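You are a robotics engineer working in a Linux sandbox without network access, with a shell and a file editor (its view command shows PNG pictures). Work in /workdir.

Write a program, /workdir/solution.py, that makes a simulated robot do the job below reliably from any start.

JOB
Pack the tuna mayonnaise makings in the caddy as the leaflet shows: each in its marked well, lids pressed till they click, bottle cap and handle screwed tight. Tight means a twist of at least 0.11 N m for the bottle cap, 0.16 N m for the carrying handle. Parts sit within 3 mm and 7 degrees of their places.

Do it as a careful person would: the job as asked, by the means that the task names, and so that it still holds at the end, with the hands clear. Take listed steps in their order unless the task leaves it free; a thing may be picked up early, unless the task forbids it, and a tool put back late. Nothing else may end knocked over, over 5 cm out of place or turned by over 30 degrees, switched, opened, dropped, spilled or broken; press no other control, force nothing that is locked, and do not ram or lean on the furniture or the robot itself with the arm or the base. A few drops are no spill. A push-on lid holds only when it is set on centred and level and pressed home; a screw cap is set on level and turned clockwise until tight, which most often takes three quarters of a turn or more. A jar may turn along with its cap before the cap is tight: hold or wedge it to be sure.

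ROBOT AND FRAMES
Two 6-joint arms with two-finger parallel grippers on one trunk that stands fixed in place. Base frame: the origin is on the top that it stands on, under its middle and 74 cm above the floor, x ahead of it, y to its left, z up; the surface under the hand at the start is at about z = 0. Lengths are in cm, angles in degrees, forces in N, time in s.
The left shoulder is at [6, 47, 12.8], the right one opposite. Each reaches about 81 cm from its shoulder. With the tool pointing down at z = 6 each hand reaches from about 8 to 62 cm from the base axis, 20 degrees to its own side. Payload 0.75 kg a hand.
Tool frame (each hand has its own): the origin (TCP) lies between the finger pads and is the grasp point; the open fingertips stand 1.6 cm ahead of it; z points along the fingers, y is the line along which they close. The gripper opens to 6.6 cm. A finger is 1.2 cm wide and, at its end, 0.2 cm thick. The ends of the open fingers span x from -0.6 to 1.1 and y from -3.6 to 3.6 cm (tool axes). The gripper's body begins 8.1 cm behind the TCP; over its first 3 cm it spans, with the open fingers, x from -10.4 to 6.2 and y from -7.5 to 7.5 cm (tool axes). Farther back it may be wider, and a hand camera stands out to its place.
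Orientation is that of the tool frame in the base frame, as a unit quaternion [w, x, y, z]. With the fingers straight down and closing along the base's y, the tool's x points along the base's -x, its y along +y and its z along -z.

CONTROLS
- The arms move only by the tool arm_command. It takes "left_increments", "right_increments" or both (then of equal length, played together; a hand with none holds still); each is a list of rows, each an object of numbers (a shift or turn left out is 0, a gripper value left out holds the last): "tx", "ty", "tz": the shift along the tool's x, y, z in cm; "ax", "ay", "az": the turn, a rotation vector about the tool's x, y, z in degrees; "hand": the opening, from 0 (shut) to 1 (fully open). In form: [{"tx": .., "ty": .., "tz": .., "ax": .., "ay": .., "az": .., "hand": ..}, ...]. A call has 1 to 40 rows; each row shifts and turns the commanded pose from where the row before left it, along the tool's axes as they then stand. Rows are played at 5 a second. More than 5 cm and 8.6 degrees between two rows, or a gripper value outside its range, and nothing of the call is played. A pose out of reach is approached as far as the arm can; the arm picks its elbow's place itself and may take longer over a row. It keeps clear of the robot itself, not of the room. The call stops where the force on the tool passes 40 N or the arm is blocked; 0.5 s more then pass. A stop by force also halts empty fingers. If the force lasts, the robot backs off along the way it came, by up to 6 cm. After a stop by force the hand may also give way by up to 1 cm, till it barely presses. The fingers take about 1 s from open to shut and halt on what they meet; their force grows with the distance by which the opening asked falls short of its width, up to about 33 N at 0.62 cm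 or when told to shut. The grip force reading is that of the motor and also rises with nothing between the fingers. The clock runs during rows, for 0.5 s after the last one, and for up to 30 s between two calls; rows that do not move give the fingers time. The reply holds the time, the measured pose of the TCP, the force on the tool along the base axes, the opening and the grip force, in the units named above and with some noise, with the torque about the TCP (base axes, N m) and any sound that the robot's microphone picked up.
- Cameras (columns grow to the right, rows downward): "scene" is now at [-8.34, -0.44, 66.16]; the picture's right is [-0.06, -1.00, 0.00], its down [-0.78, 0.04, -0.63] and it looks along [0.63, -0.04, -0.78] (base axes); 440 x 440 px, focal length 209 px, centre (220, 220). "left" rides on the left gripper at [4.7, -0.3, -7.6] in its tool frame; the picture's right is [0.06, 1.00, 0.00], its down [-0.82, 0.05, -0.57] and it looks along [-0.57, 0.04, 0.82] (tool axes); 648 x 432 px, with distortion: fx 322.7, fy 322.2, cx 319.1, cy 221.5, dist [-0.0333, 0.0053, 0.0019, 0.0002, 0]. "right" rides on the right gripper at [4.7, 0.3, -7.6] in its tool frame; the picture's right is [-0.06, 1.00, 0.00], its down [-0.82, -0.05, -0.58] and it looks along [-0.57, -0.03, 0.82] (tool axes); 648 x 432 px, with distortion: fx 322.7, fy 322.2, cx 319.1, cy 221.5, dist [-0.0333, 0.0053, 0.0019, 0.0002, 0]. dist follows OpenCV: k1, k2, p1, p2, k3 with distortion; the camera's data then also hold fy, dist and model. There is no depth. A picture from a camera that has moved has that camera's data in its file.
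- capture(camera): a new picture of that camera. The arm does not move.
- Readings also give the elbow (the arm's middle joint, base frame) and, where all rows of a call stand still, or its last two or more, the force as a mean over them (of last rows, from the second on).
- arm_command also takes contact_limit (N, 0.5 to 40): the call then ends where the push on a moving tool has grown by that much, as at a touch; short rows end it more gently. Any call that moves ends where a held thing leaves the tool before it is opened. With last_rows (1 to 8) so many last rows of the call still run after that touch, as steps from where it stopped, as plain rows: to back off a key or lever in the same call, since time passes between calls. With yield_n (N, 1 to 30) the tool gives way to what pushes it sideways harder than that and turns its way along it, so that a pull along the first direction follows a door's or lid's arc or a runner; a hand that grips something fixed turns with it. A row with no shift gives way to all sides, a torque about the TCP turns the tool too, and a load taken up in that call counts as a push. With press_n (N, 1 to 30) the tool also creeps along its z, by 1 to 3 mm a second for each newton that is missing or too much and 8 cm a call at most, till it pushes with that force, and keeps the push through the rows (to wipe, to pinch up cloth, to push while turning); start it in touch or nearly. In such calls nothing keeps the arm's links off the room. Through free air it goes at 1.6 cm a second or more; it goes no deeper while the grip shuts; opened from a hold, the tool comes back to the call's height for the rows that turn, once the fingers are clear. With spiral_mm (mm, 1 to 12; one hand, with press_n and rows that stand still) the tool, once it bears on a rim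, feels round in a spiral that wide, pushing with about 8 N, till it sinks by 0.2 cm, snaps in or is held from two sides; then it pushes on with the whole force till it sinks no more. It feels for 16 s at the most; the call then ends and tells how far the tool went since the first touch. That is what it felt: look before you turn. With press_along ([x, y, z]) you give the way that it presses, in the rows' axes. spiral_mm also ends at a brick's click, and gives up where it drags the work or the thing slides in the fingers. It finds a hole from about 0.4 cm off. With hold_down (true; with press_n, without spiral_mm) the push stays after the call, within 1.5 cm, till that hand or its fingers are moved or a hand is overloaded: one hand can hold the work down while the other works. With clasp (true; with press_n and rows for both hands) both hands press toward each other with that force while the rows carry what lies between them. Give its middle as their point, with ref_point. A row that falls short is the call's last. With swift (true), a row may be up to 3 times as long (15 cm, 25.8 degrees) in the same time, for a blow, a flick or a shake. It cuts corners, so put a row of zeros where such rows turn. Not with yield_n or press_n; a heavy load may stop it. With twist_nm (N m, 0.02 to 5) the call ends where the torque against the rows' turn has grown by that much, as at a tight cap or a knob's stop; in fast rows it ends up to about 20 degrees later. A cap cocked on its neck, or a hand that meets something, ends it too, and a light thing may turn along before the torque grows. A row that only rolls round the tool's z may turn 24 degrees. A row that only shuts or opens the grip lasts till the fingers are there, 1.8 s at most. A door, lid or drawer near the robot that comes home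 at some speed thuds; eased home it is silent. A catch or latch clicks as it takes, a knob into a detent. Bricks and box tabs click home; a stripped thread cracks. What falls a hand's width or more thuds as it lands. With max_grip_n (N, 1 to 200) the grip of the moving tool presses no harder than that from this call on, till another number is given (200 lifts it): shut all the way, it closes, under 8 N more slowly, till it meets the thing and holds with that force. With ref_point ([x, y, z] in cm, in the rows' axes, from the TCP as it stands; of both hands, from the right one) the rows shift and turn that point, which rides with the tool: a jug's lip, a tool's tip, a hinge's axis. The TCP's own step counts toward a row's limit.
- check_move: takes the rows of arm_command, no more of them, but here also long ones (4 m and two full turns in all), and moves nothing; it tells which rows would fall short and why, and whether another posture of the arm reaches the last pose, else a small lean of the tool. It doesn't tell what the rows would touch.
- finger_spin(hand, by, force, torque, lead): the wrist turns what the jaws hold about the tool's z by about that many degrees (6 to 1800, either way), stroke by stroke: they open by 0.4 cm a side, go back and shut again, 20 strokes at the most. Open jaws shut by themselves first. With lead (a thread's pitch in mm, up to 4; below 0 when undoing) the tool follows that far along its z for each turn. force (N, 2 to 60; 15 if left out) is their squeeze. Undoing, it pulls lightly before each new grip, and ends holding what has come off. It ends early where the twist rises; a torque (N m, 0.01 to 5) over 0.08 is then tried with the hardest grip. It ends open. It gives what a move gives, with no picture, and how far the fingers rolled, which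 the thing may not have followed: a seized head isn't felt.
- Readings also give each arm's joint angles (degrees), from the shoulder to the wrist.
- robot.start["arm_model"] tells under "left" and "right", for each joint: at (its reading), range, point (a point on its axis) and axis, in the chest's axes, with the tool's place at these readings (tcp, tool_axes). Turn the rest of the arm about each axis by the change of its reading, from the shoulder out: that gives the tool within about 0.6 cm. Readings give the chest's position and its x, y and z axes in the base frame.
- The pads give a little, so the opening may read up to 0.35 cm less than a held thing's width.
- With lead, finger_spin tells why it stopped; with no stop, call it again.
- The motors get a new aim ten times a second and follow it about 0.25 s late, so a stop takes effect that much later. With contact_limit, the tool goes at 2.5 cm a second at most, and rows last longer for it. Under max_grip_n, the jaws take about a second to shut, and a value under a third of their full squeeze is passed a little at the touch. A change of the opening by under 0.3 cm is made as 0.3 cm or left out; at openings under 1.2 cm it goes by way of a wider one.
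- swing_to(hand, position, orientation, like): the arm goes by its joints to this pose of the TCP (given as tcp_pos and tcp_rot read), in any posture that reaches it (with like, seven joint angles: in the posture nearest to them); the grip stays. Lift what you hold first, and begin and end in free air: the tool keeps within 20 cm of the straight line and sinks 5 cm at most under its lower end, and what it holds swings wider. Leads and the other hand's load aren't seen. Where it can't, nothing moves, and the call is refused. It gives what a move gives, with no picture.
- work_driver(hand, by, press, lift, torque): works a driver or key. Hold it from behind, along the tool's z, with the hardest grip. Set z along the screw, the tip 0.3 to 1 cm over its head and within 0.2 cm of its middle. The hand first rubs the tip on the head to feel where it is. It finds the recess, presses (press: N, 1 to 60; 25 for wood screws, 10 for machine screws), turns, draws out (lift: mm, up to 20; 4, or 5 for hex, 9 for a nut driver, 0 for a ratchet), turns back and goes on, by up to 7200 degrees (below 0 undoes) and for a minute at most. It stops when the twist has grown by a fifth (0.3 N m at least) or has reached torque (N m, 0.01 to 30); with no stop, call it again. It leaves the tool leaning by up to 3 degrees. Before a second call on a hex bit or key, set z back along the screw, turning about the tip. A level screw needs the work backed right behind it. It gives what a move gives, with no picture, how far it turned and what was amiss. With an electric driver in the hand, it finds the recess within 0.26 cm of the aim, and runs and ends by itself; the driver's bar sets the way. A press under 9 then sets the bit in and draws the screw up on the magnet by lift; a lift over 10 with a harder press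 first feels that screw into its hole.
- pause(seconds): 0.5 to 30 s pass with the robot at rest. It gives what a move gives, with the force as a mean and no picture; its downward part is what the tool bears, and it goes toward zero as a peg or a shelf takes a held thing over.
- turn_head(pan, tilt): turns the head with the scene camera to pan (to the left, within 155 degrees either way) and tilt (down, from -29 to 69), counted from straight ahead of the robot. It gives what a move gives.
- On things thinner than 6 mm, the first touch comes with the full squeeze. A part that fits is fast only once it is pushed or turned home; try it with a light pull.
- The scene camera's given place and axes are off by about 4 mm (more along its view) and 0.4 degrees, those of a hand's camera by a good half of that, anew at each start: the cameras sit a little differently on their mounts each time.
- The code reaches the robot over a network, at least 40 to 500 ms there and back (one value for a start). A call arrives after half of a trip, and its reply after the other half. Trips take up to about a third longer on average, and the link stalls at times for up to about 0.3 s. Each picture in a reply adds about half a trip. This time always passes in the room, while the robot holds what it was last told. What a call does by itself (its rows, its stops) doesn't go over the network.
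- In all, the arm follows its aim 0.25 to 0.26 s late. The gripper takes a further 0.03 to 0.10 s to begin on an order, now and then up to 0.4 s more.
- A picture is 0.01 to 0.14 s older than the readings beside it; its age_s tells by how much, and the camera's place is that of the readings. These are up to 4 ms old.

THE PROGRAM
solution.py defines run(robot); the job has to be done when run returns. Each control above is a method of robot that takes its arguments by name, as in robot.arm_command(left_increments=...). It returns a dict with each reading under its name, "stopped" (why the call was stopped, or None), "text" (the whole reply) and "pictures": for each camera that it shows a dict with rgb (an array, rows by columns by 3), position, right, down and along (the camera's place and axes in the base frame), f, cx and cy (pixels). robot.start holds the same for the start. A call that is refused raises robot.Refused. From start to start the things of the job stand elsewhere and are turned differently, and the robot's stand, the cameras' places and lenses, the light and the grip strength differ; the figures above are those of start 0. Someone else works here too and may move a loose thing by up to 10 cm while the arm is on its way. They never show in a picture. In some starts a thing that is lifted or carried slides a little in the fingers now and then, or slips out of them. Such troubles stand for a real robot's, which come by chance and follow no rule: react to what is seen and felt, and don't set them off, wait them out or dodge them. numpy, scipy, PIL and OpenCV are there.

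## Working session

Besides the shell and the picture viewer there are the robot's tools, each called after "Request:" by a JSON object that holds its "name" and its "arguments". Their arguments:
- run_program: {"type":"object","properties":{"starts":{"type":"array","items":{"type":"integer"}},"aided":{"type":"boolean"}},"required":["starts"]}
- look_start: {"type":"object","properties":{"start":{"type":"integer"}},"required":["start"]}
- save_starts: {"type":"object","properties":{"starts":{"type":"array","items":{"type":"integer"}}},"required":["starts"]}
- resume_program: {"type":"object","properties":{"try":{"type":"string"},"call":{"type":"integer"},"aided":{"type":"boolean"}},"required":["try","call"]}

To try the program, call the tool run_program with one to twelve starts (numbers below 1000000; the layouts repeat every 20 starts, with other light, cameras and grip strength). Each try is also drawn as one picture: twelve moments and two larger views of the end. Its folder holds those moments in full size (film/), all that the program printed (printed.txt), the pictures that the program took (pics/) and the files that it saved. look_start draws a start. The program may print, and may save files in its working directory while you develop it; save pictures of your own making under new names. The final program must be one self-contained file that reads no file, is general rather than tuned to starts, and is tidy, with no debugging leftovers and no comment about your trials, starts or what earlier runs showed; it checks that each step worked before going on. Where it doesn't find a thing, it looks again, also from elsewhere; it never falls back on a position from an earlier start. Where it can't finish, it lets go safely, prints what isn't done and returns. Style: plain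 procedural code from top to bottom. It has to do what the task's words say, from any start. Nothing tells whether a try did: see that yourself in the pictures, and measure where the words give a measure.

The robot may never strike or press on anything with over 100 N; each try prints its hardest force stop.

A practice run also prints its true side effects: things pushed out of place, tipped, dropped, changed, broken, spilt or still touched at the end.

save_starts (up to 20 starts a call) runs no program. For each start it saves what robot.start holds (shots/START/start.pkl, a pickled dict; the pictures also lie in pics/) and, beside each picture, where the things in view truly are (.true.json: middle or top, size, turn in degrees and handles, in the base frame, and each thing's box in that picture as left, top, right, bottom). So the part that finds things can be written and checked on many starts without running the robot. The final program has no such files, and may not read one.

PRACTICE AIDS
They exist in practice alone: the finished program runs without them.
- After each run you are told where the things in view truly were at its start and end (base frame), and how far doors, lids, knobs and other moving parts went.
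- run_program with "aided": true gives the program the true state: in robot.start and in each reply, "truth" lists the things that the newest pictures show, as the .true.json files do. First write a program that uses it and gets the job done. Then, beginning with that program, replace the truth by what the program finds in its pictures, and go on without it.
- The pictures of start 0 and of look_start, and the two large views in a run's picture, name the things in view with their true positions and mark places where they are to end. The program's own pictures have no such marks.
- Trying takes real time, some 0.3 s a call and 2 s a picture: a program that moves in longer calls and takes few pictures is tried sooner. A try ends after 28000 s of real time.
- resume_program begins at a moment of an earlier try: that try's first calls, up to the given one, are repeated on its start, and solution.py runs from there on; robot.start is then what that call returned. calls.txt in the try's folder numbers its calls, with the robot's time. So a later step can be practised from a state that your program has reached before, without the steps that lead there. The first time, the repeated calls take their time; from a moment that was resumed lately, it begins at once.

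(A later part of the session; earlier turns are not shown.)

```bash
cd /workdir && cat src/45_world.py src/50_edges.py src/52_parts.py src/55_travel.py
```

```text
# ---------------------------------------------------------------- what stands where

def hand_solids(hand, tool, width):
    body = [(hand, tool @ shift((x0 + x1) / 2), ((x1 - x0) / 2, half, 0, z0, z1)) for x0, x1, half, z0, z1 in BODY]
    return body + [(hand, tool @ shift(PAD_X, side * (width / 2 + half)), (wide, half, 0, z0, z1)) for side in (-1, 1)
                   for wide, half, z0, z1 in ((1.0, 0.45, -0.5, TIP_Z), (2.3, 1.3, -7.8, -0.5))]


def as_world(listed):
    """The names, frames and sizes of a list of solids."""
    names, frames, sizes = zip(*listed)
    return np.array(names), inv(np.array(frames)).astype(np.float32), np.array(sizes, np.float32)


def solids(without=(), moved=(None, None)):
    """All known solids but the named ones, with one part moved."""
    caddy, table = STATE['caddy'], STATE['table']
    listed = [('table', table, (200, 200, 0, -10, 0)),
              ('board', table @ shift(*BOARD_MIDDLE), (*BOARD_HALF, 0, -1, BOARD_TOP)),
              ('caddy', caddy, (*CADDY_HALF, 0.3, -CADDY_TOP, 0)),
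              ('stud', caddy @ shift(*STUD), (0.6, 0.6, 0.6, -1, STUD_HEIGHT)),
              ('peg', table @ shift(*PEG), (0.35, 0.35, 0.35, 0, PEG_TOP)),
              ('leaflet', table @ shift(LEAFLET_FOOT) @ turn('y', LEAFLET_LEAN) @ shift(3), LEAFLET),
              ('mast', np.eye(4), (3.0, 3.0, 3.0, 0, 70)), ('mast', np.eye(4), (6.0, 6.0, 6.0, 0, 2))]
    for name, thing in THINGS.items():
        pose = moved[1] if name == moved[0] else pose_of(name)
        listed += [(name, pose, solid) for solid in SHAPES[thing['kind']] if pose is not None]
    for hand in SIDE:
        listed += [('wall', shift(y=SIDE[hand] * (HAND_OUT + 20)), (200, 20, 0, 0, 200))]
        listed += hand_solids(hand, tool_pose(hand), opening(hand))
    return as_world([solid for solid in listed if solid[0] not in without])


def holder(name):
    return next((hand for hand, arm in ARMS.items() if arm['held'] == name), None)


def pose_of(name):
    """Where a part is; None if that is not known."""
    hand, thing = holder(name), THINGS[name]
    if hand:
        return tool_pose(hand) @ ARMS[hand]['grip']
    return STATE['caddy'] @ thing['pose'] if thing['packed'] else thing['pose']


def set_pose(name, pose, packed=False):
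    """Notes where a part rests; what is packed goes along with the caddy."""
    THINGS[name].update(pose=inv(STATE['caddy']) @ pose if packed else pose, packed=packed)


def middle_of(kind, pose):
    return apply(pose, (0, 0, HEIGHT[kind] / 2))


def lying_pose(kind, place, direction):
    """The pose of a part that lies on its side at this place."""
    height, slope = LYING[kind]
    return shift(*place) @ shift(z=height) @ turn('z', direction) @ turn('y', slope) @ shift(z=-HEIGHT[kind] / 2)


def upturned(kind):
    """The pose of a part that stands on its head at the origin."""
    return shift(z=HEIGHT[kind]) @ turn('x', 180)


def stance(pose):
    return ('upright', 'lying', 'upturned')[round(tilt(pose) / 90)]


def distances(points, world):
    """How far each point is outside each solid: an array of solids by points."""
    _, frames, sizes = world
    x, y, z = (frames[:, :3, :3] @ np.asarray(points, np.float32).T + frames[:, :3, 3:]).transpose(1, 0, 2)
    half_x, half_y, corner, low, high = sizes.T[:, :, None]

    def joined(a, b):
        return np.hypot(np.maximum(a, 0), np.maximum(b, 0)) + np.minimum(np.maximum(a, b), 0)

    return joined(joined(np.abs(x) - half_x + corner, np.abs(y) - half_y + corner) - corner,
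                  np.maximum(low - z, z - high))


def in_sight_of(view, points, moved=(None, None)):
    """Which of these points no solid hides from the view's camera."""
    rays = view['camera'][:3, 3] - points
    steps = np.r_[0.3, 0.6, np.arange(1.0, 14.0, 0.7)]
    along = points[:, None] + unit(rays)[:, None] * steps[:, None]
    world = solids(('table', 'board', 'leaflet', 'wall', 'mast', 'left', 'right'), moved)
    depth = distances(along.reshape(-1, 3), world).min(0).reshape(len(points), len(steps))
    central = -unit(rays) @ view['camera'][:3, 2] > 0.55
    return central & (depth > np.interp(steps, (0.3, 2.0, 4.0), (-0.1, -0.05, 0.15))).all(1)


def perimeter(solid, spacing):
    """Points round a solid's cross-section, and their outward normals."""
    half_x, half_y, corner = solid[:3]
    points, normals = [], []
    for quarter, signs in enumerate(np.array([[1, 1], [-1, 1], [-1, -1], [1, -1]])):
        middle = signs * (half_x - corner, half_y - corner)
        count = max(3, int(corner * np.pi / 2 / spacing))
        angles = (quarter + (np.arange(count) + 0.5) / count) * np.pi / 2
        normals += list(np.c_[np.cos(angles), np.sin(angles)])
        points += list(middle + corner * np.array(normals[-count:]))
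        ahead = np.round([-np.sin(quarter * np.pi / 2), np.cos(quarter * np.pi / 2)])
        onward = np.array([-ahead[1], ahead[0]])
        for length in np.arange(spacing / 2, -2 * middle @ onward, spacing):
            points.append(middle + corner * ahead + length * onward)
            normals.append(ahead)
    return np.pad(points, ((0, 0), (0, 1))), np.pad(normals, ((0, 0), (0, 1)))


def skin(kind):
    """Points on a part's surface."""
    return np.vstack([perimeter(solid, 1.2)[0] + (0, 0, z) for solid in SHAPES[kind]
                      for z in np.linspace(solid[3], solid[4], 2 + int((solid[4] - solid[3]) / 1.6))])


def hand_points(width):
    """Points on the gripper at this opening."""
    points = []
    for z in (TIP_Z, 1.1, 0.5, 0.0, -0.8, -1.6, -2.4, -3.3, -4.2, -5.4, -6.5):
        x0, x1, y0, y1 = (np.interp(-z, -FINGER[:, 0], column) for column in FINGER[:, 1:].T)
        points += [(x, side * (width / 2 + y), z) for side in (-1, 1) for y in (y0, y1)
                   for x in np.linspace(x0, x1, 3)]
    for x0, x1, half, z0, z1 in BODY:
        xs, ys, zs = (np.linspace(a, b, 2 + int((b - a) / 2.3)) for a, b in ((x0, x1), (-half, half), (z0, z1)))
        points += [(x, y, z) for x in xs for y in ys for z in zs if x in (x0, x1) or abs(y) == half or z == z1]
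    return np.array(points)


def room(points, world):
    """The least distance from these points to any solid."""
    return float(distances(points.reshape(-1, 3), world).min())
# ---------------------------------------------------------------- fitting outlines to pictures
# An outline is an array with a row for each edge point: its place, the edge's direction, the
# direction to the edge's outer side, and the weights of brightness and the two colour features
# that make the inner side score higher than the outer (all zero: any change of colour will do).

ANY = (0.0, 0.0, 0.0)
BRIGHT = (1.5, 0.0, 0.0)


def edge_rows(points, along, outward, contrast):
    return np.hstack([np.broadcast_to(np.asarray(part, float), np.shape(points))
                      for part in (points, along, outward, contrast)])


def circle(radius, z, contrast, middle=(0.0, 0.0), count=48):
    angles = np.linspace(0, 2 * np.pi, count, endpoint=False)
    radial = np.c_[np.cos(angles), np.sin(angles), np.zeros(count)]
    return edge_rows(np.r_[middle, z] + radius * radial, np.cross([0, 0, 1], radial), radial, contrast)


def segment(start, end, outward, contrast, spacing=0.35):
    start, end = np.asarray(start, float), np.asarray(end, float)
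    count = max(2, int(np.linalg.norm(end - start) / spacing))
    points = start + ((np.arange(count) + 0.5) / count)[:, None] * (end - start)
    return edge_rows(points, unit(end - start), outward, contrast)


def rectangle(half, z, contrast, middle=(0.0, 0.0), spacing=0.35):
    sides = []
    for outward in np.array([[1, 0, 0], [0, 1, 0], [-1, 0, 0], [0, -1, 0]]):
        mid = np.r_[middle, z] + outward * np.r_[half, 0]
        run_on = 0.88 * np.cross([0, 0, 1], outward) * np.r_[half, 0]
        sides.append(segment(mid - run_on, mid + run_on, outward, contrast, spacing))
    return np.vstack(sides)


def tint_contrast(tint, ground=0.0):
    difference = np.asarray(tint) - ground
    return np.r_[0.0, difference / (difference @ difference)]


def edge_pixels(view, pose, outline):
    """Pixels of the outline's points, and the unit normals to their outer side."""
    pixels = project(view, apply(pose, outline[:, :3]))
    along = project(view, apply(pose, outline[:, :3] + 0.01 * outline[:, 3:6])) - pixels
    outward = project(view, apply(pose, outline[:, :3] + 0.01 * outline[:, 6:9])) - pixels
    normals = unit(np.c_[along[:, 1], -along[:, 0]])
    return pixels, normals * np.where((normals * outward).sum(1) < 0, -1, 1)[:, None]


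def step_strength(steps, contrast):
    """How well changes of the colour features, inner less outer, answer to the expected ones."""
    unsigned = np.linalg.norm(steps * [1.5, 2.5, 2.5], axis=-1)
    return np.where(np.abs(contrast).sum(-1) > 0, (steps * contrast).sum(-1), unsigned)


def trace(view, pose, outline, reach):
    """Seeks each point's edge across the outline: its pixel and normal, if found and if in sight."""
    pixels, normals = edge_pixels(view, pose, outline)
    across = np.arange(-reach - 3, reach + 3.01, 0.5)
    track = pixels[:, None] + across[:, None] * normals[:, None]
    free = ndimage.binary_erosion(sample(view['free'], track) > 0.99, np.ones((1, 9)))
    slope = -2 * ndimage.gaussian_filter1d(sample(view['colour'], track), 2, axis=1, order=1, mode='nearest')
    strength = step_strength(slope, outline[:, None, 9:]) * free
    best = (np.minimum(strength, 0.3) * (1 - 0.6 * (across / (reach + 3)) ** 2) + 0.05 * strength).argmax(1)
    rows = np.arange(len(outline))
    change = np.linalg.norm(ndimage.gaussian_filter1d(sample(view['image'], track), 1.5, axis=1, order=1,
                                                      mode='nearest'), axis=2)
    near = np.clip(best[:, None] + np.arange(-3, 4), 1, len(across) - 2)
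    peak = near[rows, change[rows[:, None], near].argmax(1)]
    before, top, after = (change[rows, peak + k] for k in (-1, 0, 1))
    sharp = (top >= before) & (top >= after)
    refined = across[peak] + 0.25 * np.clip((before - after) / np.minimum(before - 2 * top + after, -1e-6), -2, 2)
    place = np.where(sharp, refined, across[best])
    found = strength[rows, best] > np.where(sharp, 0.035, np.where(outline[:, 10:].any(1), 0.15, np.inf))
    return pixels + place[:, None] * normals, normals, found, free[:, len(across) // 2]


def fit(views, pose, outline_for, spread, reaches=(8, 4, 3), about=None):
    """Moves a pose until its outline lies on the pictures' edges.

    spread tells how far the pose may be off along and about its own axes, or those of the frame
    about. The result holds the pose, the count of visible points, how many and what share of them
    agree, and the covariance of the move."""
    about = pose if about is None else about
    inside = inv(about) @ pose
    spread = np.maximum(np.asarray(spread, float), 1e-3)
    step, agree, visible, covariance = np.zeros(6), 0, 0, np.diag(spread ** 2)
    for reach in reaches:
        marks, visible, now = [], 0, about @ motion(step) @ inside
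        for view in views:
            outline = outline_for(view, now)
            if len(outline):
                pixels, normals, found, in_sight = trace(view, now, outline, reach)
                found &= in_sight
                marks.append((view, outline[found, :3], pixels[found], normals[found]))
                visible += in_sight.sum()

        def misses(trial):
            moved = about @ motion(trial) @ inside
            return np.concatenate([np.zeros(0)] + [((project(seen, apply(moved, points)) - at) * across).sum(1)
                                                   for seen, points, at, across in marks])

        for _ in range(5):
            miss = misses(step)
            slopes = np.array([misses(step + nudge) - miss for nudge in 1e-3 * np.eye(6)]).T / 1e-3
            weights = 1 / (1 + (miss / (0.22 * reach)) ** 2) ** 1.5 / 2.0
            covariance = inv(slopes.T @ (slopes * weights[:, None]) + np.diag(spread ** -2.0))
            step = step - covariance @ (slopes.T @ (weights * miss) + step / spread ** 2)
        agree = int((np.abs(misses(step)) < 1.2).sum())
    return {'pose': about @ motion(step) @ inside, 'agree': agree, 'visible': visible,
            'share': agree / max(visible, 1), 'covariance': covariance}


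def scan(view, pose, outline, shifts, gap=3.0):
    """Scores the outline at the pose moved by each of these shifts in the base frame."""
    _, normals = edge_pixels(view, pose, outline)
    pixels = project(view, apply(pose, outline[:, :3]) + shifts[:, None])
    inner, outer = pixels - gap * normals, pixels + gap * normals
    free = (sample(view['free'], inner) > 0.99) & (sample(view['free'], outer) > 0.99)
    strength = step_strength(sample(view['colour'], inner) - sample(view['colour'], outer), outline[:, 9:])
    return (np.clip(strength, -0.7, 0.7) * free).mean(1) / 0.7


def level_shifts(reach, spacing):
    steps = np.arange(-reach, reach + 1e-6, spacing)
    return np.array([(x, y, 0.0) for x in steps for y in steps])
# ---------------------------------------------------------------- the parts' outlines

def solid_outline(solid, eye, rim, crease=None, ends=(True, True), spacing=0.3):
    """The silhouette of a solid seen from the eye, and the crease round the end that faces it."""
    low, high = solid[3:]
    points, normals = perimeter(solid, spacing)
    facing = ((eye - points) * normals).sum(1) > 0
    up = np.array([0.0, 0.0, 1.0])
    rows = []
    for z, outward, seen, wanted in ((low, -up, eye[2] < low, ends[0]), (high, up, eye[2] > high, ends[1])):
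        along = np.cross(up, normals)
        if wanted:
            rows.append(edge_rows(points + z * up, along, normals + outward, rim)[facing != seen])
        if wanted and seen and crease is not None:
            rows.append(edge_rows(points + z * up, along, normals - outward, crease)[facing])
    points, normals = perimeter(solid, 0.05)
    facing = ((eye - points) * normals).sum(1) > 0
    for k in np.flatnonzero(facing != np.roll(facing, 1)):
        rows.append(segment(points[k] + low * up, points[k] + high * up, normals[k], rim, spacing))
    return np.vstack([np.zeros((0, 12))] + rows)


def lemon_outline(eye):
    """The lemons on the faces of the bottle that are turned to the eye."""
    angles = np.linspace(0, 2 * np.pi, 28, endpoint=False)
    angles = angles[np.abs(np.sin(angles)) > 0.3]
    cos, sin, zero = np.cos(angles), np.sin(angles), 0 * angles
    middle = np.array([SHAPES['bottle'][0][0], 0.0, LEMON[0]])
    face = edge_rows(middle + np.c_[zero, LEMON[1] * cos, LEMON[2] * sin], np.c_[zero, -LEMON[1] * sin, LEMON[2] * cos],
                     np.c_[zero, cos, sin], tint_contrast(TINTS['bottle']))
    rows = [np.zeros((0, 12))]
    for quarter in (turn('z', angle)[:3, :3] for angle in range(0, 360, 90)):
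        if unit(eye - quarter @ middle) @ quarter[:, 0] > 0.2:
            rows.append(np.hstack([face[:, k:k + 3] @ quarter.T for k in (0, 3, 6)] + [face[:, 9:]]))
    return np.vstack(rows)


def part_outline(name, eye):
    """The edges that a part shows to an eye at this place in the part's frame."""
    kind = THINGS[name]['kind']
    shape = SHAPES[kind]
    coloured = tint_contrast(TINTS[name]) if name in TINTS else ANY
    if kind == 'pot':
        mouth = circle(POT_MOUTH, shape[0][4], ANY, count=44)
        mouth = mouth[(mouth[:, 6:9] @ unit(eye * (1, 1, 0)) > -0.3) & (eye[2] > shape[0][4])]
        return np.vstack([solid_outline(shape[0], eye, coloured), mouth])
    if kind == 'lid':
        radius, z = (LID_WINDOW, shape[0][4]) if eye[2] > 0 else (LID_MOUTH, 0.0)
        return np.vstack([solid_outline(shape[0], eye, ANY, BRIGHT), circle(radius, z, np.negative(BRIGHT), count=36)])
    if kind == 'cap':
        return solid_outline(shape[0], eye, coloured, spacing=0.2)
    if kind == 'bottle':
        shoulder = circle(SHOULDER, shape[0][4] + 0.05, np.negative(BRIGHT), count=32)
        shoulder = shoulder[(shoulder[:, 6:9] @ unit(eye * (1, 1, 0)) > -0.3) & (unit(eye - shoulder[:, :3])[:, 2] > 0.5)]
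        return np.vstack([solid_outline(shape[0], eye, ANY), lemon_outline(eye), shoulder,
                          solid_outline(shape[2], eye, ANY, ANY, ends=(False, True), spacing=0.2)])
    points, normals = perimeter(shape[0], 0.15)
    collar = edge_rows(points + (0, 0, shape[0][4]), np.cross((0, 0, 1), normals), (0, 0, -1), coloured)
    return np.vstack([solid_outline(shape[0], eye, ANY, ends=(True, False), spacing=0.2),
                      collar[(unit(eye - collar[:, :3]) * normals).sum(1) > 0.3],
                      solid_outline(shape[1], eye, coloured, ends=(False, False)),
                      solid_outline(shape[3], eye, coloured, ends=(False, True), spacing=0.2)])


def visible_outline(view, name, pose):
    """The part's edges that nothing hides, less those that have a well of their own colour behind them."""
    outline = part_outline(name, apply(inv(pose), view['camera'][:3, 3]))
    points = apply(pose, outline[:, :3])
    keep = in_sight_of(view, points, (name, pose))
    if name in WELLS:
        behind = apply(inv(STATE['caddy']), on_level(view, project(view, points), CADDY_TOP))
        keep &= (np.linalg.norm(behind[:, :2] - WELLS[name], axis=1) > WELL_RING + 0.25) | ~outline[:, 9:].any(1)
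    return outline[keep]


def fit_part(name, views, pose, spread, reaches=(8, 4, 3), about=None):
    return fit(views, pose, lambda view, trial: visible_outline(view, name, trial), spread, reaches, about)


def is_reversed(view, name):
    """Whether a pot or the cap shows a smooth end where it should be hollow, or the other way round."""
    kind = THINGS[name]['kind']
    radius, hollow_top = HOLLOWS[kind]
    eye = apply(inv(pose_of(name)), view['camera'][:3, 3])
    top = eye[2] > HEIGHT[kind] / 2
    end = np.array([0, 0, HEIGHT[kind] - 0.07 if top else 0.05])
    spokes = [end + np.linspace(-radius, radius, 61)[:, None] * turn('z', angle)[:3, 0] for angle in range(0, 180, 10)]
    brightness = sample(view['colour'], project(view, apply(pose_of(name), spokes)))[..., 0]
    fine, coarse = (ndimage.gaussian_filter1d(brightness, blur, mode='nearest') for blur in (1, 2))
    hollow = np.median(np.abs(fine - coarse).max(1)) > 0.085
    return unit(eye - end)[2] * (1 if top else -1) > 0.25 and hollow != (top == hollow_top)


def confirm(name, view, pose, rivals, spread, about):
    """Fits the part where it should be, unless the picture speaks clearly for one of the rival poses."""
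    result = fit_part(name, [view], pose, 0.3 * np.array(spread), (5, 3, 3), about)

    def merit(trial):
        moved, turned = np.linalg.norm(step_of(inv(about) @ trial['pose'] @ inv(pose) @ about).reshape(2, 3), axis=1)
        doubt = (trial is not result) * (2 + result['agree'] * (0.05 + 0.25 * moved + 0.02 * turned))
        return trial['agree'] * (1.5 - 0.5 / max(trial['share'], 0.05)) - doubt

    trials = [fit_part(name, [view], start, spread, (14, 8, 4, 3), about)
              for start in [pose] + rivals if result['share'] < 0.85]
    STATE['last'] = max([result] + trials, key=merit)
    return max([result] + trials, key=merit)
# ---------------------------------------------------------------- travelling

def within_reach(hand, pose):
    """The pose, shifted, leant and spun as far as the arm's length, its elbow and its wrist ask for."""
    for _ in range(100):
        q, inward = inverse(hand, pose) - ARMS[hand]['offsets'], unit(ARMS[hand]['shoulder'][:2] - pose[:2, 3])
        if q[2] < JOINT_LOW[2] + 4:
            pose = shift(*(0.25 * inward)) @ pose
        elif elbow_room(hand, q) < 0.2:
            pose = shift(0.25 * (q[1] < 0), 0.25 * SIDE[hand] * (q[1] >= 0)) @ pose
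        elif q[4] > JOINT_HIGH[4] - 2:
            pose = shift(*pose[:3, 3]) @ motion([0, 0, 0, -inward[1], inward[0], 0]) @ shift(*-pose[:3, 3]) @ pose
        elif abs(q[5]) > JOINT_HIGH[5] - 2:
            pose = pose @ turn('z', -2 * SIDE[hand] * np.sign(q[5]))
        else:
            break
    return pose


def raised(hand, pose, height):
    return within_reach(hand, shift(z=height) @ pose)


def gap_along(hand, poses):
    """How near the hand and its load come to anything at these poses."""
    arm, points = ARMS[hand], hand_points(opening(hand))
    if arm['held']:
        points = np.vstack([points, apply(arm['grip'], skin(THINGS[arm['held']]['kind']))])
    return room(np.array([apply(pose, points) for pose in poses]), solids((hand, arm['held'])))


def arc(hand, start, end):
    """Poses along the way on which all joints turn evenly."""
    first, last = inverse(hand, start), inverse(hand, end)
    return [forward(hand, q) for q in np.linspace(first, last, 2 + int(np.abs(last - first).max() / 3))[1:]]


def route(hand, goal, stride):
    """The lowest way up, across and down to the goal that is clear; None if there is none."""
    start = tool_pose(hand)
    ends = min(gap_along(hand, [start, goal]), 0.6) - 0.3
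    lowest, best = max(start[2, 3], goal[2, 3]), (0.4, None)
    for level in np.arange(lowest, max(lowest + 1, 38), 1.5):
        up, over = (raised(hand, pose, level - pose[2, 3]) for pose in (start, goal))
        rise, across, descent = ([within_reach(hand, pose) for pose in line(hand, a, b, step)]
                                 for a, b, step in ((start, up, 1.5), (up, over, stride), (over, goal, 1.5)))
        joints = np.array([inverse(hand, pose) for pose in [up] + across])
        if np.abs(np.diff(joints, axis=0)).max() > 40 or min(joint_room(hand, pose) for pose in across) < 0:
            across = arc(hand, up, over)
        gap = gap_along(hand, across)
        if (gap > best[0] and gap_along(hand, rise + descent) > ends
                and min(joint_room(hand, pose) for pose in (over, goal)) > 0):
            best = (gap, sum((leg + leg[-1:] * (len(leg) > 1) for leg in (rise, across, descent)), []))
        if best[0] > 2.0:
            break
    return best[1]


def in_plane(hand, place, lean):
    """The tool pose at this place that leans straight away from its shoulder."""
    return shift(*place) @ pointing_down(heading(place - ARMS[hand]['shoulder']), lean)


def swing(hand, goal):
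    """Pitches the hand to a pose in its arm's plane, which leads safely through a straight wrist."""
    now = tool_pose(hand)
    start = in_plane(hand, now[:3, 3], 180 - tilt(now))
    for lift in (shift(z=height) for height in (0, 3, 6, 10, 15)):
        poses = line(hand, start, lift @ start) + line(hand, lift @ start, lift @ goal)
        if gap_along(hand, poses[1:]) > 0.5:
            return follow(hand, poses)
    raise Setback(f'the {hand} hand has no room to turn')


def travel(hand, goal, required=True):
    """Takes the hand to the goal over whatever stands between."""
    poses = route(hand, goal, 2.2 if ARMS[hand]['held'] else 3.2)
    if poses is None and required:
        raise Setback(f'the {hand} hand has no clear way')
    if poses is not None:
        follow(hand, poses)
    return poses is not None


def parking_pose(hand):
    return shift(30, -42 * SIDE[hand], 25) @ pointing_down(0)


def park(hand):
    """Takes the hand out of the other's way."""
    place = parking_pose(hand)
    if np.linalg.norm(tool_pose(hand)[:3, 3] - place[:3, 3]) > 3:
        travel(hand, place)
```

```bash
cd /workdir && cat src/60_calibrate.py src/65_seek.py src/72_look.py src/90_run.py dev/log.py
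```

```text
# ---------------------------------------------------------------- finding the caddy and calibrating

def well_outline(count=48):
    return np.vstack([circle(WELL_RING, 0.0, tint_contrast(WELL_TINTS[name], WOOD), place, count)
                      for name, place in WELLS.items()])


def caddy_outline(view, pose):
    outline = np.vstack([well_outline(), rectangle(CADDY_HALF, 0.0, (1.2, 0, 0), spacing=0.7),
                         rectangle([BOTTLE_WELL_HALF] * 2, 0.065, (0.0, -1.3, 2.2), BOTTLE_WELL)])
    return outline[in_sight_of(view, apply(pose, outline[:, :3]))]


def locate_caddy():
    """Finds the caddy roughly with the scene camera."""
    for attempt in range(3):
        if attempt:
            call('turn_head', pan=25.0 * (-1) ** attempt, tilt=50.0)
        view = photograph('scene')
        shifts, best = level_shifts(24, 0.8), (0.0, None)
        for yaw in range(-180, 180, 8):
            pose = shift(34, 0, CADDY_TOP) @ turn('z', yaw)
            scores = scan(view, pose, well_outline(8), shifts, gap=2.0)
            if scores.max() > best[0]:
                best = (scores.max(), shift(*shifts[scores.argmax()]) @ pose)
        if best[0] > 0.4:
            pose = fit([view], best[1], lambda *_: well_outline(24), (1, 1, 0, 0, 0, 6), (3, 2))['pose']
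            return STATE.update(caddy=pose, table=pose @ shift(z=-CADDY_TOP))
    raise Setback('the caddy was not found')


def sight_caddy(view, reach):
    """The caddy's pose as this picture shows it, sought within reach of where it is expected."""
    pose, shifts, best = STATE['caddy'], level_shifts(reach, 0.3), (-1.0, None)
    for yaw in ((-4, 0, 4) if reach > 1 else (0,)):
        scores = scan(view, pose @ turn('z', yaw), well_outline(24), shifts, gap=5.0)
        if scores.max() > best[0]:
            best = (scores.max(), shift(*shifts[scores.argmax()]) @ pose @ turn('z', yaw))
    result = fit([view], best[1], caddy_outline, (2, 2, 2, 5, 5, 5), (14, 8, 5, 3, 3))
    return result if result['share'] > 0.75 and result['agree'] > 130 else None


def solve_calibration(sightings):
    """Joint offsets, camera mounts and the caddy's pose that explain all sightings of the caddy."""
    start = STATE['caddy']
    spread = np.r_[[1.0, 1.0, 1.0, 3.0, 2.0, 3.0, 0.3, 0.3, 0.3, 0.3, 0.3, 0.3] * 2, 2.0, 2.0, 5.0]

    def caddy_at(values):
        return start @ motion([values[24], values[25], 0, 0, 0, values[26]])

    def misses(values):
        parts = [values / spread]
        for view, in_camera, weights in sightings:
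            own = values[:12] if view['hand'] == 'left' else values[12:24]
            camera = corrected(view['hand'], view['joints'], view['reported'], own[:6]) @ motion(own[6:])
            parts.append(weights @ step_of(inv(camera @ in_camera) @ caddy_at(values)))
        return np.concatenate(parts)

    values = least_squares(misses, np.zeros(27), loss='soft_l1', f_scale=3.0, max_nfev=25).x
    for hand, own in (('left', values[:12]), ('right', values[12:24])):
        ARMS[hand].update(offsets=own[:6], mount=own[6:])
    STATE.update(caddy=caddy_at(values), table=caddy_at(values) @ shift(z=-CADDY_TOP))


def viewpoint(target, distance, yaw, lean=0.0, slant=0.0):
    """A tool pose from which the camera sees the target in the open part of its picture."""
    pose = pointing_down(yaw, lean) @ turn('x', slant)
    return shift(*target) @ pose @ shift(-4.7 + 0.33 * distance, 0, 7.6 - 0.94 * distance)


def calibrate():
    """Shows each hand the caddy from several sides and learns how its readings are off."""
    sightings = []
    for hand, side in SIDE.items():
        count = 0
        for distance, yaw, lean, slant in ((26, 20, 5, 0), (22, -55, 0, 12), (18, -10, 18, -8), (20, 45, 28, 0),
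                                           (18, 110, 12, 8), (22, 150, -5, -14), (17, 60, -6, 0), (27, 70, 16, 6),
                                           (24, 0, 12, 0), (24, 90, 20, 0), (20, 35, 10, 0)):
            pose = viewpoint(STATE['caddy'][:3, 3], distance, side * yaw, lean, side * slant)
            if count >= 8 or not travel(hand, within_reach(hand, pose), required=False):
                continue
            view = photograph(hand)
            result = sight_caddy(view, 0.9) if count >= 2 else None
            result = result or sight_caddy(view, 4.0)
            if result:
                floor = np.diag([0.03, 0.03, 0.03, 0.07, 0.07, 0.07]) ** 2
                weights = np.linalg.cholesky(inv(0.1 * result['covariance'] + floor)).T
                sightings.append((view, inv(view['camera']) @ result['pose'], weights))
                solve_calibration(sightings)
                count += 1
        if count < 5:
            raise Setback(f'the {hand} hand could not be calibrated on the caddy')
        park(hand)
# ---------------------------------------------------------------- finding the parts

def paint(colour, tint):
    """How much these colour features look like the tint, from 0 to 1."""
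    size = np.linalg.norm(tint, axis=-1)
    red, blue = np.transpose(unit(np.asarray(tint)))
    along, across = colour[..., 1] * red + colour[..., 2] * blue, colour[..., 2] * red - colour[..., 1] * blue
    return np.clip(along / size / 0.25 - 1, 0, 1) * np.exp(-0.5 * (across / (0.07 + 0.25 * np.abs(along))) ** 2)


def colour_match(view, name, pose):
    """How well the colours just inside the part's edges are those that it should have there."""
    outline = visible_outline(view, name, pose)
    pixels, normals = edge_pixels(view, pose, outline)
    distance = np.linalg.norm(pose[:3, 3] - view['camera'][:3, 3])
    inside = pixels - max(1.5, 35 / distance) * normals
    free = sample(view['free'], inside) > 0.99
    colour, contrast = sample(view['colour'], inside)[free], outline[free, 9:]
    tinted, plain = np.abs(contrast[:, 1:]).sum(1) > 0, np.abs(contrast).sum(1) == 0
    tints = contrast[tinted, 1:] / (contrast[tinted, 1:] ** 2).sum(1)[:, None]
    matches = [paint(colour[tinted], tints)]
    if THINGS[name]['kind'] != 'pot':
        matches.append(np.exp(-0.5 * (np.linalg.norm(colour[plain, 1:], axis=1) / 0.2) ** 2))
    return min([match.mean() for match in matches if len(match) > 4], default=1.0)


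def spots(view, name):
    """Where the picture may show the part's mark: pixels with their strengths."""
    kind, cell = THINGS[name]['kind'], 0.3
    height, blur, inner, outer, least = MARKS[kind]
    if kind in ('lid', 'handle'):
        layer = view['colour'] @ (BRIGHT if kind == 'lid' else tint_contrast(TINTS[name]))
    else:
        layer = paint(view['colour'], TINTS[name])
    x, y = np.mgrid[-6:68:cell, -62:62:cell]
    grid = np.dstack([x, y, 0 * x + BOARD_TOP + height])
    pixels = project(view, grid)
    weight, total = (cv2.GaussianBlur(sample(np.float32(values * view['free']), pixels), (0, 0), blur / cell)
                     for values in (1, layer))
    near = np.linalg.norm(grid - view['camera'][:3, 3], axis=2) < 50
    mean = np.where((weight > 0.6) & near, total / np.maximum(weight, 0.6), np.nan)
    ways = [turn('z', angle)[:2, 0] / cell for angle in range(0, 360, 45)]
    steps = [np.roll(mean, np.round(inner * way).astype(int), (0, 1))
             - np.roll(mean, np.round(outer * way).astype(int), (0, 1)) for way in ways]
    strength = np.sort(np.nan_to_num(steps), axis=0)[2:5].mean(0)
    peaks = (strength == ndimage.maximum_filter(strength, 9)) & (strength > least)
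    return list(zip(strength[peaks], pixels[peaks]))


def resting_poses(name):
    """The ways in which a part may rest at the origin, each with the place of its mark on it."""
    kind = THINGS[name]['kind']
    if kind == 'bottle':
        lemon = (-SHAPES[kind][0][0], 0, LEMON[0])
        return [(pose, lemon) for yaw in range(0, 360, 15) for pose in (turn('z', yaw), lying_pose(kind, (0, 0, 0), yaw))]
    mark = (0, 0, GRIP_HEIGHT[kind] if kind == 'handle' else MARKS[kind][0])
    directions = {'handle': range(0, 360, 8), 'pot': range(0, 360, 20), 'cap': range(0, 180, 20)}.get(kind, ())
    poses = [(np.eye(4), mark)] + [(lying_pose(kind, (0, 0, 0), direction), mark) for direction in directions]
    return poses + [(upturned(kind), (0, 0, 0))] * (kind == 'lid' and THINGS[name]['fallen'])


def ground_heights(point, margin):
    """The heights of the surfaces that lie under this point or within the margin of it."""
    on_caddy = (np.abs(apply(inv(STATE['caddy']), point)[:2]) - CADDY_HALF).max()
    on_board = (np.abs(apply(inv(STATE['table']), point)[:2] - BOARD_MIDDLE) - BOARD_HALF).max()
    surfaces = ((CADDY_TOP, on_caddy < margin), (BOARD_TOP, on_board < margin and on_caddy > -margin),
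                (0.0, on_board > -margin))
    return [height for height, there in surfaces if there]


def leaning(pose):
    """The pose of a lid on the table, propped up on the board where it reaches over its edge."""
    place, radius = apply(inv(STATE['table']), pose[:3, 3])[:2] - BOARD_MIDDLE, SHAPES['lid'][0][0]
    beyond = np.abs(place) - BOARD_HALF
    if beyond.max() > radius:
        return pose
    rise = BOARD_TOP / (radius + max(beyond.max(), 0.2))
    outward = heading(STATE['table'][:2, :2] @ (np.sign(place) * (beyond == beyond.max())))
    return pose @ shift(z=radius * rise) @ turn('z', outward) @ turn('y', np.degrees(np.arcsin(rise)))


def is_taken(view, name, pose):
    """Whether the picture shows another known part in the direction of this pose."""
    eye = view['camera'][:3, 3]
    ray = unit(middle_of(THINGS[name]['kind'], pose) - eye)
    others = [middle_of(thing['kind'], pose_of(known)) for known, thing in THINGS.items()
              if known != name and pose_of(known) is not None]
    return any(np.linalg.norm(np.cross(middle - eye, ray)) < 1.8 for middle in others)


def guesses(view, name, pixel):
    """Poses that would put the part's mark at this pixel without running into anything known."""
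    kind, world, found = THINGS[name]['kind'], solids((name, 'table', 'board', 'wall', 'peg', 'stud', *SIDE)), []
    for pose, mark in resting_poses(name):
        at = apply(pose, mark)
        for ground in (0.0, BOARD_TOP, CADDY_TOP):
            point = on_level(view, pixel, ground + at[2])[0]
            guess = shift(*(point - at)) @ pose
            sight = point + np.linspace(0, 0.6, 14)[:, None] * (view['camera'][:3, 3] - point)
            facing = kind != 'bottle' or unit(view['camera'][:3, 3] - point) @ pose[:3, 0] < -0.2
            if (facing and ground in ground_heights(middle_of(kind, guess), 1.0) and room(sight, world) > -0.2
                    and room(apply(guess, [(0, 0, 1), (0, 0, HEIGHT[kind])]), world) > 0):
                found.append(leaning(guess) if kind == 'lid' and not ground and tilt(guess) < 45 else guess)
    return [guess for guess in found if not is_taken(view, name, guess)]


def likelihood(name, pose):
    return 0.8 if THINGS[name]['kind'] in HOLLOWS and tilt(pose) > 45 and not THINGS[name]['fallen'] else 1.0


def judge(view, name, pose, slack=1.0):
    """Fits the part near this pose and rates from 0 to 1 how well the picture bears it out."""
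    kind = THINGS[name]['kind']
    lean = 8.0 if kind == 'lid' else slack * (2.0 if tilt(pose) > 3 else 0.5)
    spread = (0.6, 0.6, min(0.25 * slack, 0.8), lean, lean, 5.0 * (kind == 'bottle' or tilt(pose) > 45))
    result = fit_part(name, [view], pose, spread, (9, 5, 3), shift(*middle_of(kind, pose)))
    pose = result['pose']
    whole = len(part_outline(name, apply(inv(pose), view['camera'][:3, 3])))
    result['edges'] = min(result['share'], 1.6 * result['agree'] / whole)
    result['rating'] = result['edges'] * min(1.0, colour_match(view, name, pose) / 0.55) * likelihood(name, pose)
    floor = min(ground_heights(middle_of(kind, pose), 3.0) + [BOARD_TOP]) - 0.1
    result['pose'] = shift(z=max(floor - apply(pose, skin(kind))[:, 2].min(), 0.0)) @ pose
    return result


def best_match(view, name, poses, reach):
    """The best fit of the part within reach of any of these poses."""
    shifts, ranked = level_shifts(reach, 0.25), []
    for pose in poses:
        outline = part_outline(name, apply(inv(pose), view['camera'][:3, 3]))
        distance = np.linalg.norm(pose[:3, 3] - view['camera'][:3, 3])
        scores = scan(view, pose, outline[::2], shifts, gap=max(2.0, 70 / distance))
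        ranked.append((scores.max() * likelihood(name, pose), shift(*shifts[scores.argmax()]) @ pose))
    ranked.sort(key=lambda entry: -entry[0])
    results = [judge(view, name, pose) for score, pose in ranked[:4] if score > max(0.08, 0.7 * ranked[0][0])]
    return max(results, key=rating, default=None)


def rating(result):
    return result['rating'] if result else 0.0


def identify(name, views):
    """The fit of the part that these pictures bear out best; None if they show nothing like it."""
    candidates = [(strength, view, pixel) for view in views for strength, pixel in spots(view, name)]
    best, tried = None, 0
    for _, view, pixel in sorted(candidates, key=lambda candidate: -candidate[0]):
        poses = guesses(view, name, pixel)
        tried += bool(poses)
        result = best_match(view, name, poses, 2.0 if THINGS[name]['kind'] == 'pot' else 1.0)
        if rating(result) > rating(best) and not is_taken(view, name, result['pose']):
            best = result
        if rating(best) > 0.78 - 0.004 * tried or tried > 60:
            break
    return best
# ---------------------------------------------------------------- looking

def outlooks(table):
    """The hands and poses for a table of places to look at, each with its place."""
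    for hand, side in SIDE.items():
        for (x, y), yaw, lean in table:
            target = apply(STATE['table'], (x, -side * y, BOARD_TOP))
            yield hand, within_reach(hand, viewpoint(target, 30, -side * yaw, lean)), target


def look_from(hand, pose):
    """The picture from this pose in a list; an empty list if the hand cannot go there."""
    park(other(hand))
    if not ARMS[hand]['held'] and opening(hand) < FULL_OPENING - 0.3:
        set_opening(hand, FULL_OPENING)
    return [photograph(hand)] if travel(hand, pose, required=False) else []


def survey():
    """Looks over the whole table and notes where the parts are."""
    views = [view for hand, pose, _ in outlooks(SURVEY) for view in look_from(hand, pose)]
    for name in THINGS:
        result = identify(name, views) if pose_of(name) is None else None
        if rating(result) > CONVINCING:
            set_pose(name, result['pose'])


def search(name):
    """Looks for a part from one place after another, beginning where it was last seen."""
    near, best = THINGS[name]['last seen'], None
    stations = list(outlooks(SECOND_LOOKS + SURVEY))
    if near is not None:
        hand = 'left' if near[1] > 0 else 'right'
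        yaw = heading(near - ARMS[hand]['shoulder'])
        stations += [(hand, within_reach(hand, viewpoint(near * (1, 1, 0), 32, yaw, 12)), near)]
        stations.sort(key=lambda station: np.linalg.norm(station[2] - near))
    for count, (hand, pose, _) in enumerate(stations):
        best = max(best, identify(name, look_from(hand, pose)), key=rating)
        if rating(best) > max(0.65 - 0.02 * count, CONVINCING):
            break
    if rating(best) < 0.45:
        raise Setback(f'the {name} was not found')
    set_pose(name, best['pose'])


def lose(name, fallen=True):
    THINGS[name].update({'last seen': pose_of(name)[:3, 3], 'pose': None, 'packed': False})
    THINGS[name]['fallen'] |= fallen


def look_at(view, name):
    """Corrects a loose part's pose by a close picture of where it should be."""
    before = pose_of(name)
    result = max(judge(view, name, before), best_match(view, name, [before], 1.25), key=rating)
    if rating(result) < 0.5:
        result = max(result, judge(view, name, result['pose'], 12.0), key=rating)
    STATE['last'] = result
    if rating(result) > 0.4 or result['edges'] > 0.48:
        return set_pose(name, result['pose'])
    lose(name, fallen=False)
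    result = identify(name, [view])
    if rating(result) > CONVINCING:
        set_pose(name, result['pose'])
    raise Setback(f'the {name} is not where it was')


def resight_caddy(view):
    """Brings the caddy's pose up to date, as far as the picture shows the caddy."""
    level = shift(*STATE['caddy'][:2, 3], CADDY_TOP) @ turn('z', heading(STATE['caddy'][:3, 0]))
    result = fit([view], level, caddy_outline, (0.4, 0.4, 0.15, 0.1, 0.1, 0.7), (12, 6, 3))
    STATE['last'] = result
    if result['visible'] >= 10 and result['share'] < 0.4:
        STATE['caddy in doubt'] = True
        raise Setback('the caddy is not where it was')
    if result['visible'] >= 10:
        STATE['caddy'] = result['pose']


def refind_caddy():
    """Seeks the caddy all round the place where it was."""
    for hand, yaw in (('right', 20), ('left', -20), ('right', 70), ('left', -70)):
        for view in look_from(hand, within_reach(hand, viewpoint(STATE['caddy'][:3, 3], 30, yaw, 8))):
            start, shifts = STATE['caddy'], level_shifts(12, 0.5)
            poses = [start @ turn('z', angle) for angle in range(-40, 41, 4)]
            scores = np.array([scan(view, pose, well_outline(16), shifts, gap=4.0) for pose in poses])
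            k, j = np.unravel_index(scores.argmax(), scores.shape)
            STATE['caddy'] = shift(*shifts[j]) @ poses[k]
            for _ in range(2):
                result = fit([view], STATE['caddy'], caddy_outline, (1, 1, 0.1, 0.1, 0.1, 4), (10, 5, 3))
                STATE['caddy'] = result['pose']
            if result['share'] > 0.6 and result['agree'] > 80:
                STATE['caddy in doubt'] = False
                return
            STATE['caddy'] = start
    raise Setback('the caddy was not found again')
# ---------------------------------------------------------------- the job

def begin(robot):
    STATE.clear()
    STATE.update({'robot': robot, 'reading': robot.start, 'sounds': [], 'caddy in doubt': False,
                  'last chosen': [], 'shunned': []})
    for hand in SIDE:
        shoulder = np.add(robot.start['chest position'], robot.start['arm_model'][hand]['point'][1])
        ARMS[hand] = {'shoulder': shoulder, 'offsets': np.zeros(6), 'mount': np.zeros(6),
                      'lead': np.zeros(6), 'held': None}
    kinds = {**{name: 'pot' for name in WELLS}, 'bottle': 'bottle', 'cap': 'cap',
             **{f'lid {number}': 'lid' for number in range(1, 6)}, 'handle': 'handle'}
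    for name, kind in kinds.items():
        THINGS[name] = {'kind': kind, 'pose': None, 'packed': False, 'fallen': False, 'last seen': None}


def get_ready():
    """Finds the caddy, calibrates both hands on it and finds the parts."""
    for hand in SIDE:
        move(hand, parking_pose(hand))
    locate_caddy()
    calibrate()
    survey()
    for name in THINGS:
        if pose_of(name) is None:
            try:
                search(name)
            except Setback as setback:
                print(f'Setback: {setback}.')


def regroup():
    """After a setback: shuns the pose that led to it, notes what has left the fingers and lifts the hands clear."""
    STATE.update({'shunned': STATE['shunned'] + STATE['last chosen'], 'last chosen': []})
    call('pause', seconds=1.0)
    for hand, arm in ARMS.items():
        name, now = arm['held'], tool_pose(hand)
        if name and abs(opening(hand) - width_of(name, arm['grip'])) > 0.7:
            lose(name)
            arm['held'] = None
        if now[2, 3] < 20 and not arm['held']:
            set_opening(hand, min(opening(hand) + 1.5, FULL_OPENING))
        if now[2, 3] < 20 and tilt(now) > 120:
            move(hand, raised(hand, now, 5), 1.0)
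    if tilt(tool_pose('left')) <= 120:
        end_hand_over()
    if STATE['caddy in doubt']:
        refind_caddy()


def persist(step, *arguments):
    """Tries a step until it works, a few times at the most; tells if it did."""
    STATE.update({'shunned': [], 'last chosen': []})
    for attempt in range(8):
        try:
            if attempt:
                regroup()
            step(*arguments)
            return True
        except Setback as setback:
            print(f'Setback: {setback}.')
    return False


def clear_away():
    """Sets down whatever is still held and takes the hands out of the way."""
    for hand in SIDE:
        if ARMS[hand]['held']:
            set_aside(hand)
        park(hand)


def run(robot):
    begin(robot)
    steps = [('finding the caddy and the parts', get_ready)]
    steps += [(f'the {name} pot in its well', pack_in_well, name) for name in WELLS]
    steps += [(f'the lid on the {name} pot', close_pot, name) for name in ('olive', 'cucumber', 'tomato', 'mayonnaise', 'tuna')]
    steps += [('the bottle in its well', pack_in_well, 'bottle'), ('the cap on the bottle', screw_on, 'cap', 'bottle'),
              ('the handle on its stud', screw_on, 'handle', 'stud')]
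    while steps and persist(*steps[0][1:]):
        steps.pop(0)
    if 'caddy' in STATE:
        persist(clear_away)
    print('Not done: ' + ', '.join(step[0] for step in steps) + '.' if steps else 'The caddy is packed.')
import pickle, os, time, sys
np.set_printoptions(precision=2, suppress=True, linewidth=200)
DEV = {'calls': 0, 'truth': None, 'log': open('log.txt', 'w', buffering=1)}
def log(*a): print('[%d]' % DEV['calls'], *a, file=DEV['log'])
_print = print
def print(*a, **k):
    _print(*a, **k)
    if 'file' not in k: _print('[%d] >>' % DEV['calls'], *a, file=DEV['log'])
_photograph, _call = photograph, call
def call(control, **arguments):
    reply = _call(control, **arguments)
    DEV['calls'] += control != 'check_move'
    if control == 'capture': DEV['raw'] = reply['pictures'][arguments['camera']]; DEV['truth'] = reply.get('truth')
    if reply.get('stopped') and 'twist_nm' not in arguments: log('STOP', control, reply['stopped'])
    for l in reply['text'].split('\n'):
        if l.startswith('heard'): log(l)
    return reply
def photograph(camera):
    view = _photograph(camera)
    os.makedirs('views', exist_ok=True)
    raw = dict(DEV['raw']); raw['rgb'] = cv2.imencode('.png', raw['rgb'])[1]
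    pickle.dump(dict(raw=raw, camera=camera, reading={k: v for k, v in STATE['reading'].items() if k not in ('pictures', 'truth')},
                     truth=DEV['truth'], arms=ARMS, things=THINGS, tag=DEV.get('tag'),
                     state={k: v for k, v in STATE.items() if k not in ('robot', 'reading')}), open('views/%04d.pkl' % DEV['calls'], 'wb'))
    return view
def kind_of(n): return 'pot' if n.endswith(' pot') else {'pot lid':'lid','bottle cap':'cap','lemon juice bottle':'bottle','carrying handle':'handle'}.get(n)
def true_frame():
    if 'true_caddy' not in STATE:
        c = [t for t in DEV['truth'] if t['name'] == 'wooden caddy']
        if not c: return np.eye(4)
        STATE['true_caddy'] = shift(31.75, round(c[0]['centre'][1]), 4.2)
    return STATE['table'] @ shift(z=CADDY_TOP) @ inv(STATE['true_caddy'])
def tell(name, truth=None):
    truth = truth or DEV['truth']; P = pose_of(name)
    if P is None: return name + ' unknown'
    k = THINGS[name]['kind']; mine = middle_of(k, P); best = None
    for t in truth or ():
        if kind_of(t['name']) == k and (k != 'pot' or name in t['name']):
            c = apply(true_frame(), t['centre']); d = np.linalg.norm(c - mine)
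            if best is None or d < best[0]: best = (d, c, t)
    if best is None: return '%s mine %s tilt %.1f' % (name, mine, tilt(P))
    return '%s true %s t%d | err %s tilt %.1f' % (name, best[2]['centre'], best[2]['tilt'], mine - best[1], tilt(P))
def _q():
    r = STATE.get('last'); return '%d/%.2f/%.2f' % (r['agree'], r['share'], r.get('rating', 0)) if r else '-'
def _wrap(fn, after, before=None):
    orig = globals()[fn]
    def w(*a, **k):
        if before: before(*a, **k)
        r = orig(*a, **k)
        if after: after(r, *a, **k)
        return r
    globals()[fn] = w
def _tag(t): DEV['tag'] = t
def _step(step, *a):
    _tag(step.__name__); log('==', step.__name__, *a, 'cpu %.0f t %.0f' % (time.process_time(), STATE['reading']['time_s']))
    pickle.dump(dict(arms=ARMS, things=THINGS, state={k: v for k, v in STATE.items() if k not in ('robot', 'reading')}), open('state_%d.pkl' % DEV['calls'], 'wb'))
_wrap('persist', None, _step)
_wrap('calibrate', lambda r: log('cal', ARMS['left']['offsets'], ARMS['right']['offsets'], step_of(STATE['caddy'])), lambda: _tag('cal'))
_wrap('survey', lambda r: [log('survey', tell(n, STATE['robot'].start.get('truth'))) for n in THINGS], lambda: _tag('survey'))
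_wrap('identify', lambda r, name, views: log('identify', name, len(views), '%.2f' % rating(r), r and middle_of(THINGS[name]['kind'], r['pose'])))
_wrap('search', lambda r, name: log('found', tell(name)), lambda name: log('search', name))
_wrap('lose', None, lambda name, **k: log('LOSE', _q(), tell(name)))
_wrap('look_at', lambda r, view, name: log('look', _q(), tell(name)))
_wrap('check_grip', lambda r, hand: log('grip', _q(), tell(ARMS[hand]['held'])))
_wrap('is_reversed', lambda r, view, name: log('reversed', r))
_wrap('squeeze', lambda r, hand, f: f < 100 and log('squeeze', opening(hand), STATE['reading'][hand + '_force'], STATE['reading'][hand + '_grip_force']))
_wrap('pick', None, lambda hand, name, grip: log('pick', hand, name, 'lean %.0f' % (180 - tilt(grip))))
_wrap('close_on', lambda r, hand, name, grasp: log('closed', opening(hand), 'q', read_joints(hand)))
_wrap('resight_caddy', lambda r, view: log('caddy', _q(), step_of(inv(STATE['table'] @ shift(z=CADDY_TOP)) @ STATE['caddy'])))
_wrap('lower', lambda r, hand, seat, h: log('lower %.2f' % h, r, pose_of(ARMS[hand]['held'])[:3, 3] - seat[:3, 3]))
_wrap('press', lambda r, hand, f, *a, **k: log('press', f, k or '', STATE['reading'][hand + '_force'], apply(inv(STATE['caddy']), tool_pose(hand)[:3, 3])))
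_wrap('roll', lambda r, hand, angle, step, *a, **k: k and log('roll %.0f' % r[0], r[1], STATE['reading'][hand + '_moment'], apply(inv(STATE['caddy']), tool_pose(hand)[:3, 3])))
_wrap('inspect', lambda r, hand, name, seat: log('inspect', _q(), tell(name), 'beside %.2f above %.2f lean %.1f' % r))
for _f in ('put_down', 'hand_over', 'set_aside', 'refind_caddy', 'regroup', 'return_to', 'end_hand_over'): _wrap(_f, None, lambda *a, _f=_f: log('--', _f, *a[:1]))
```

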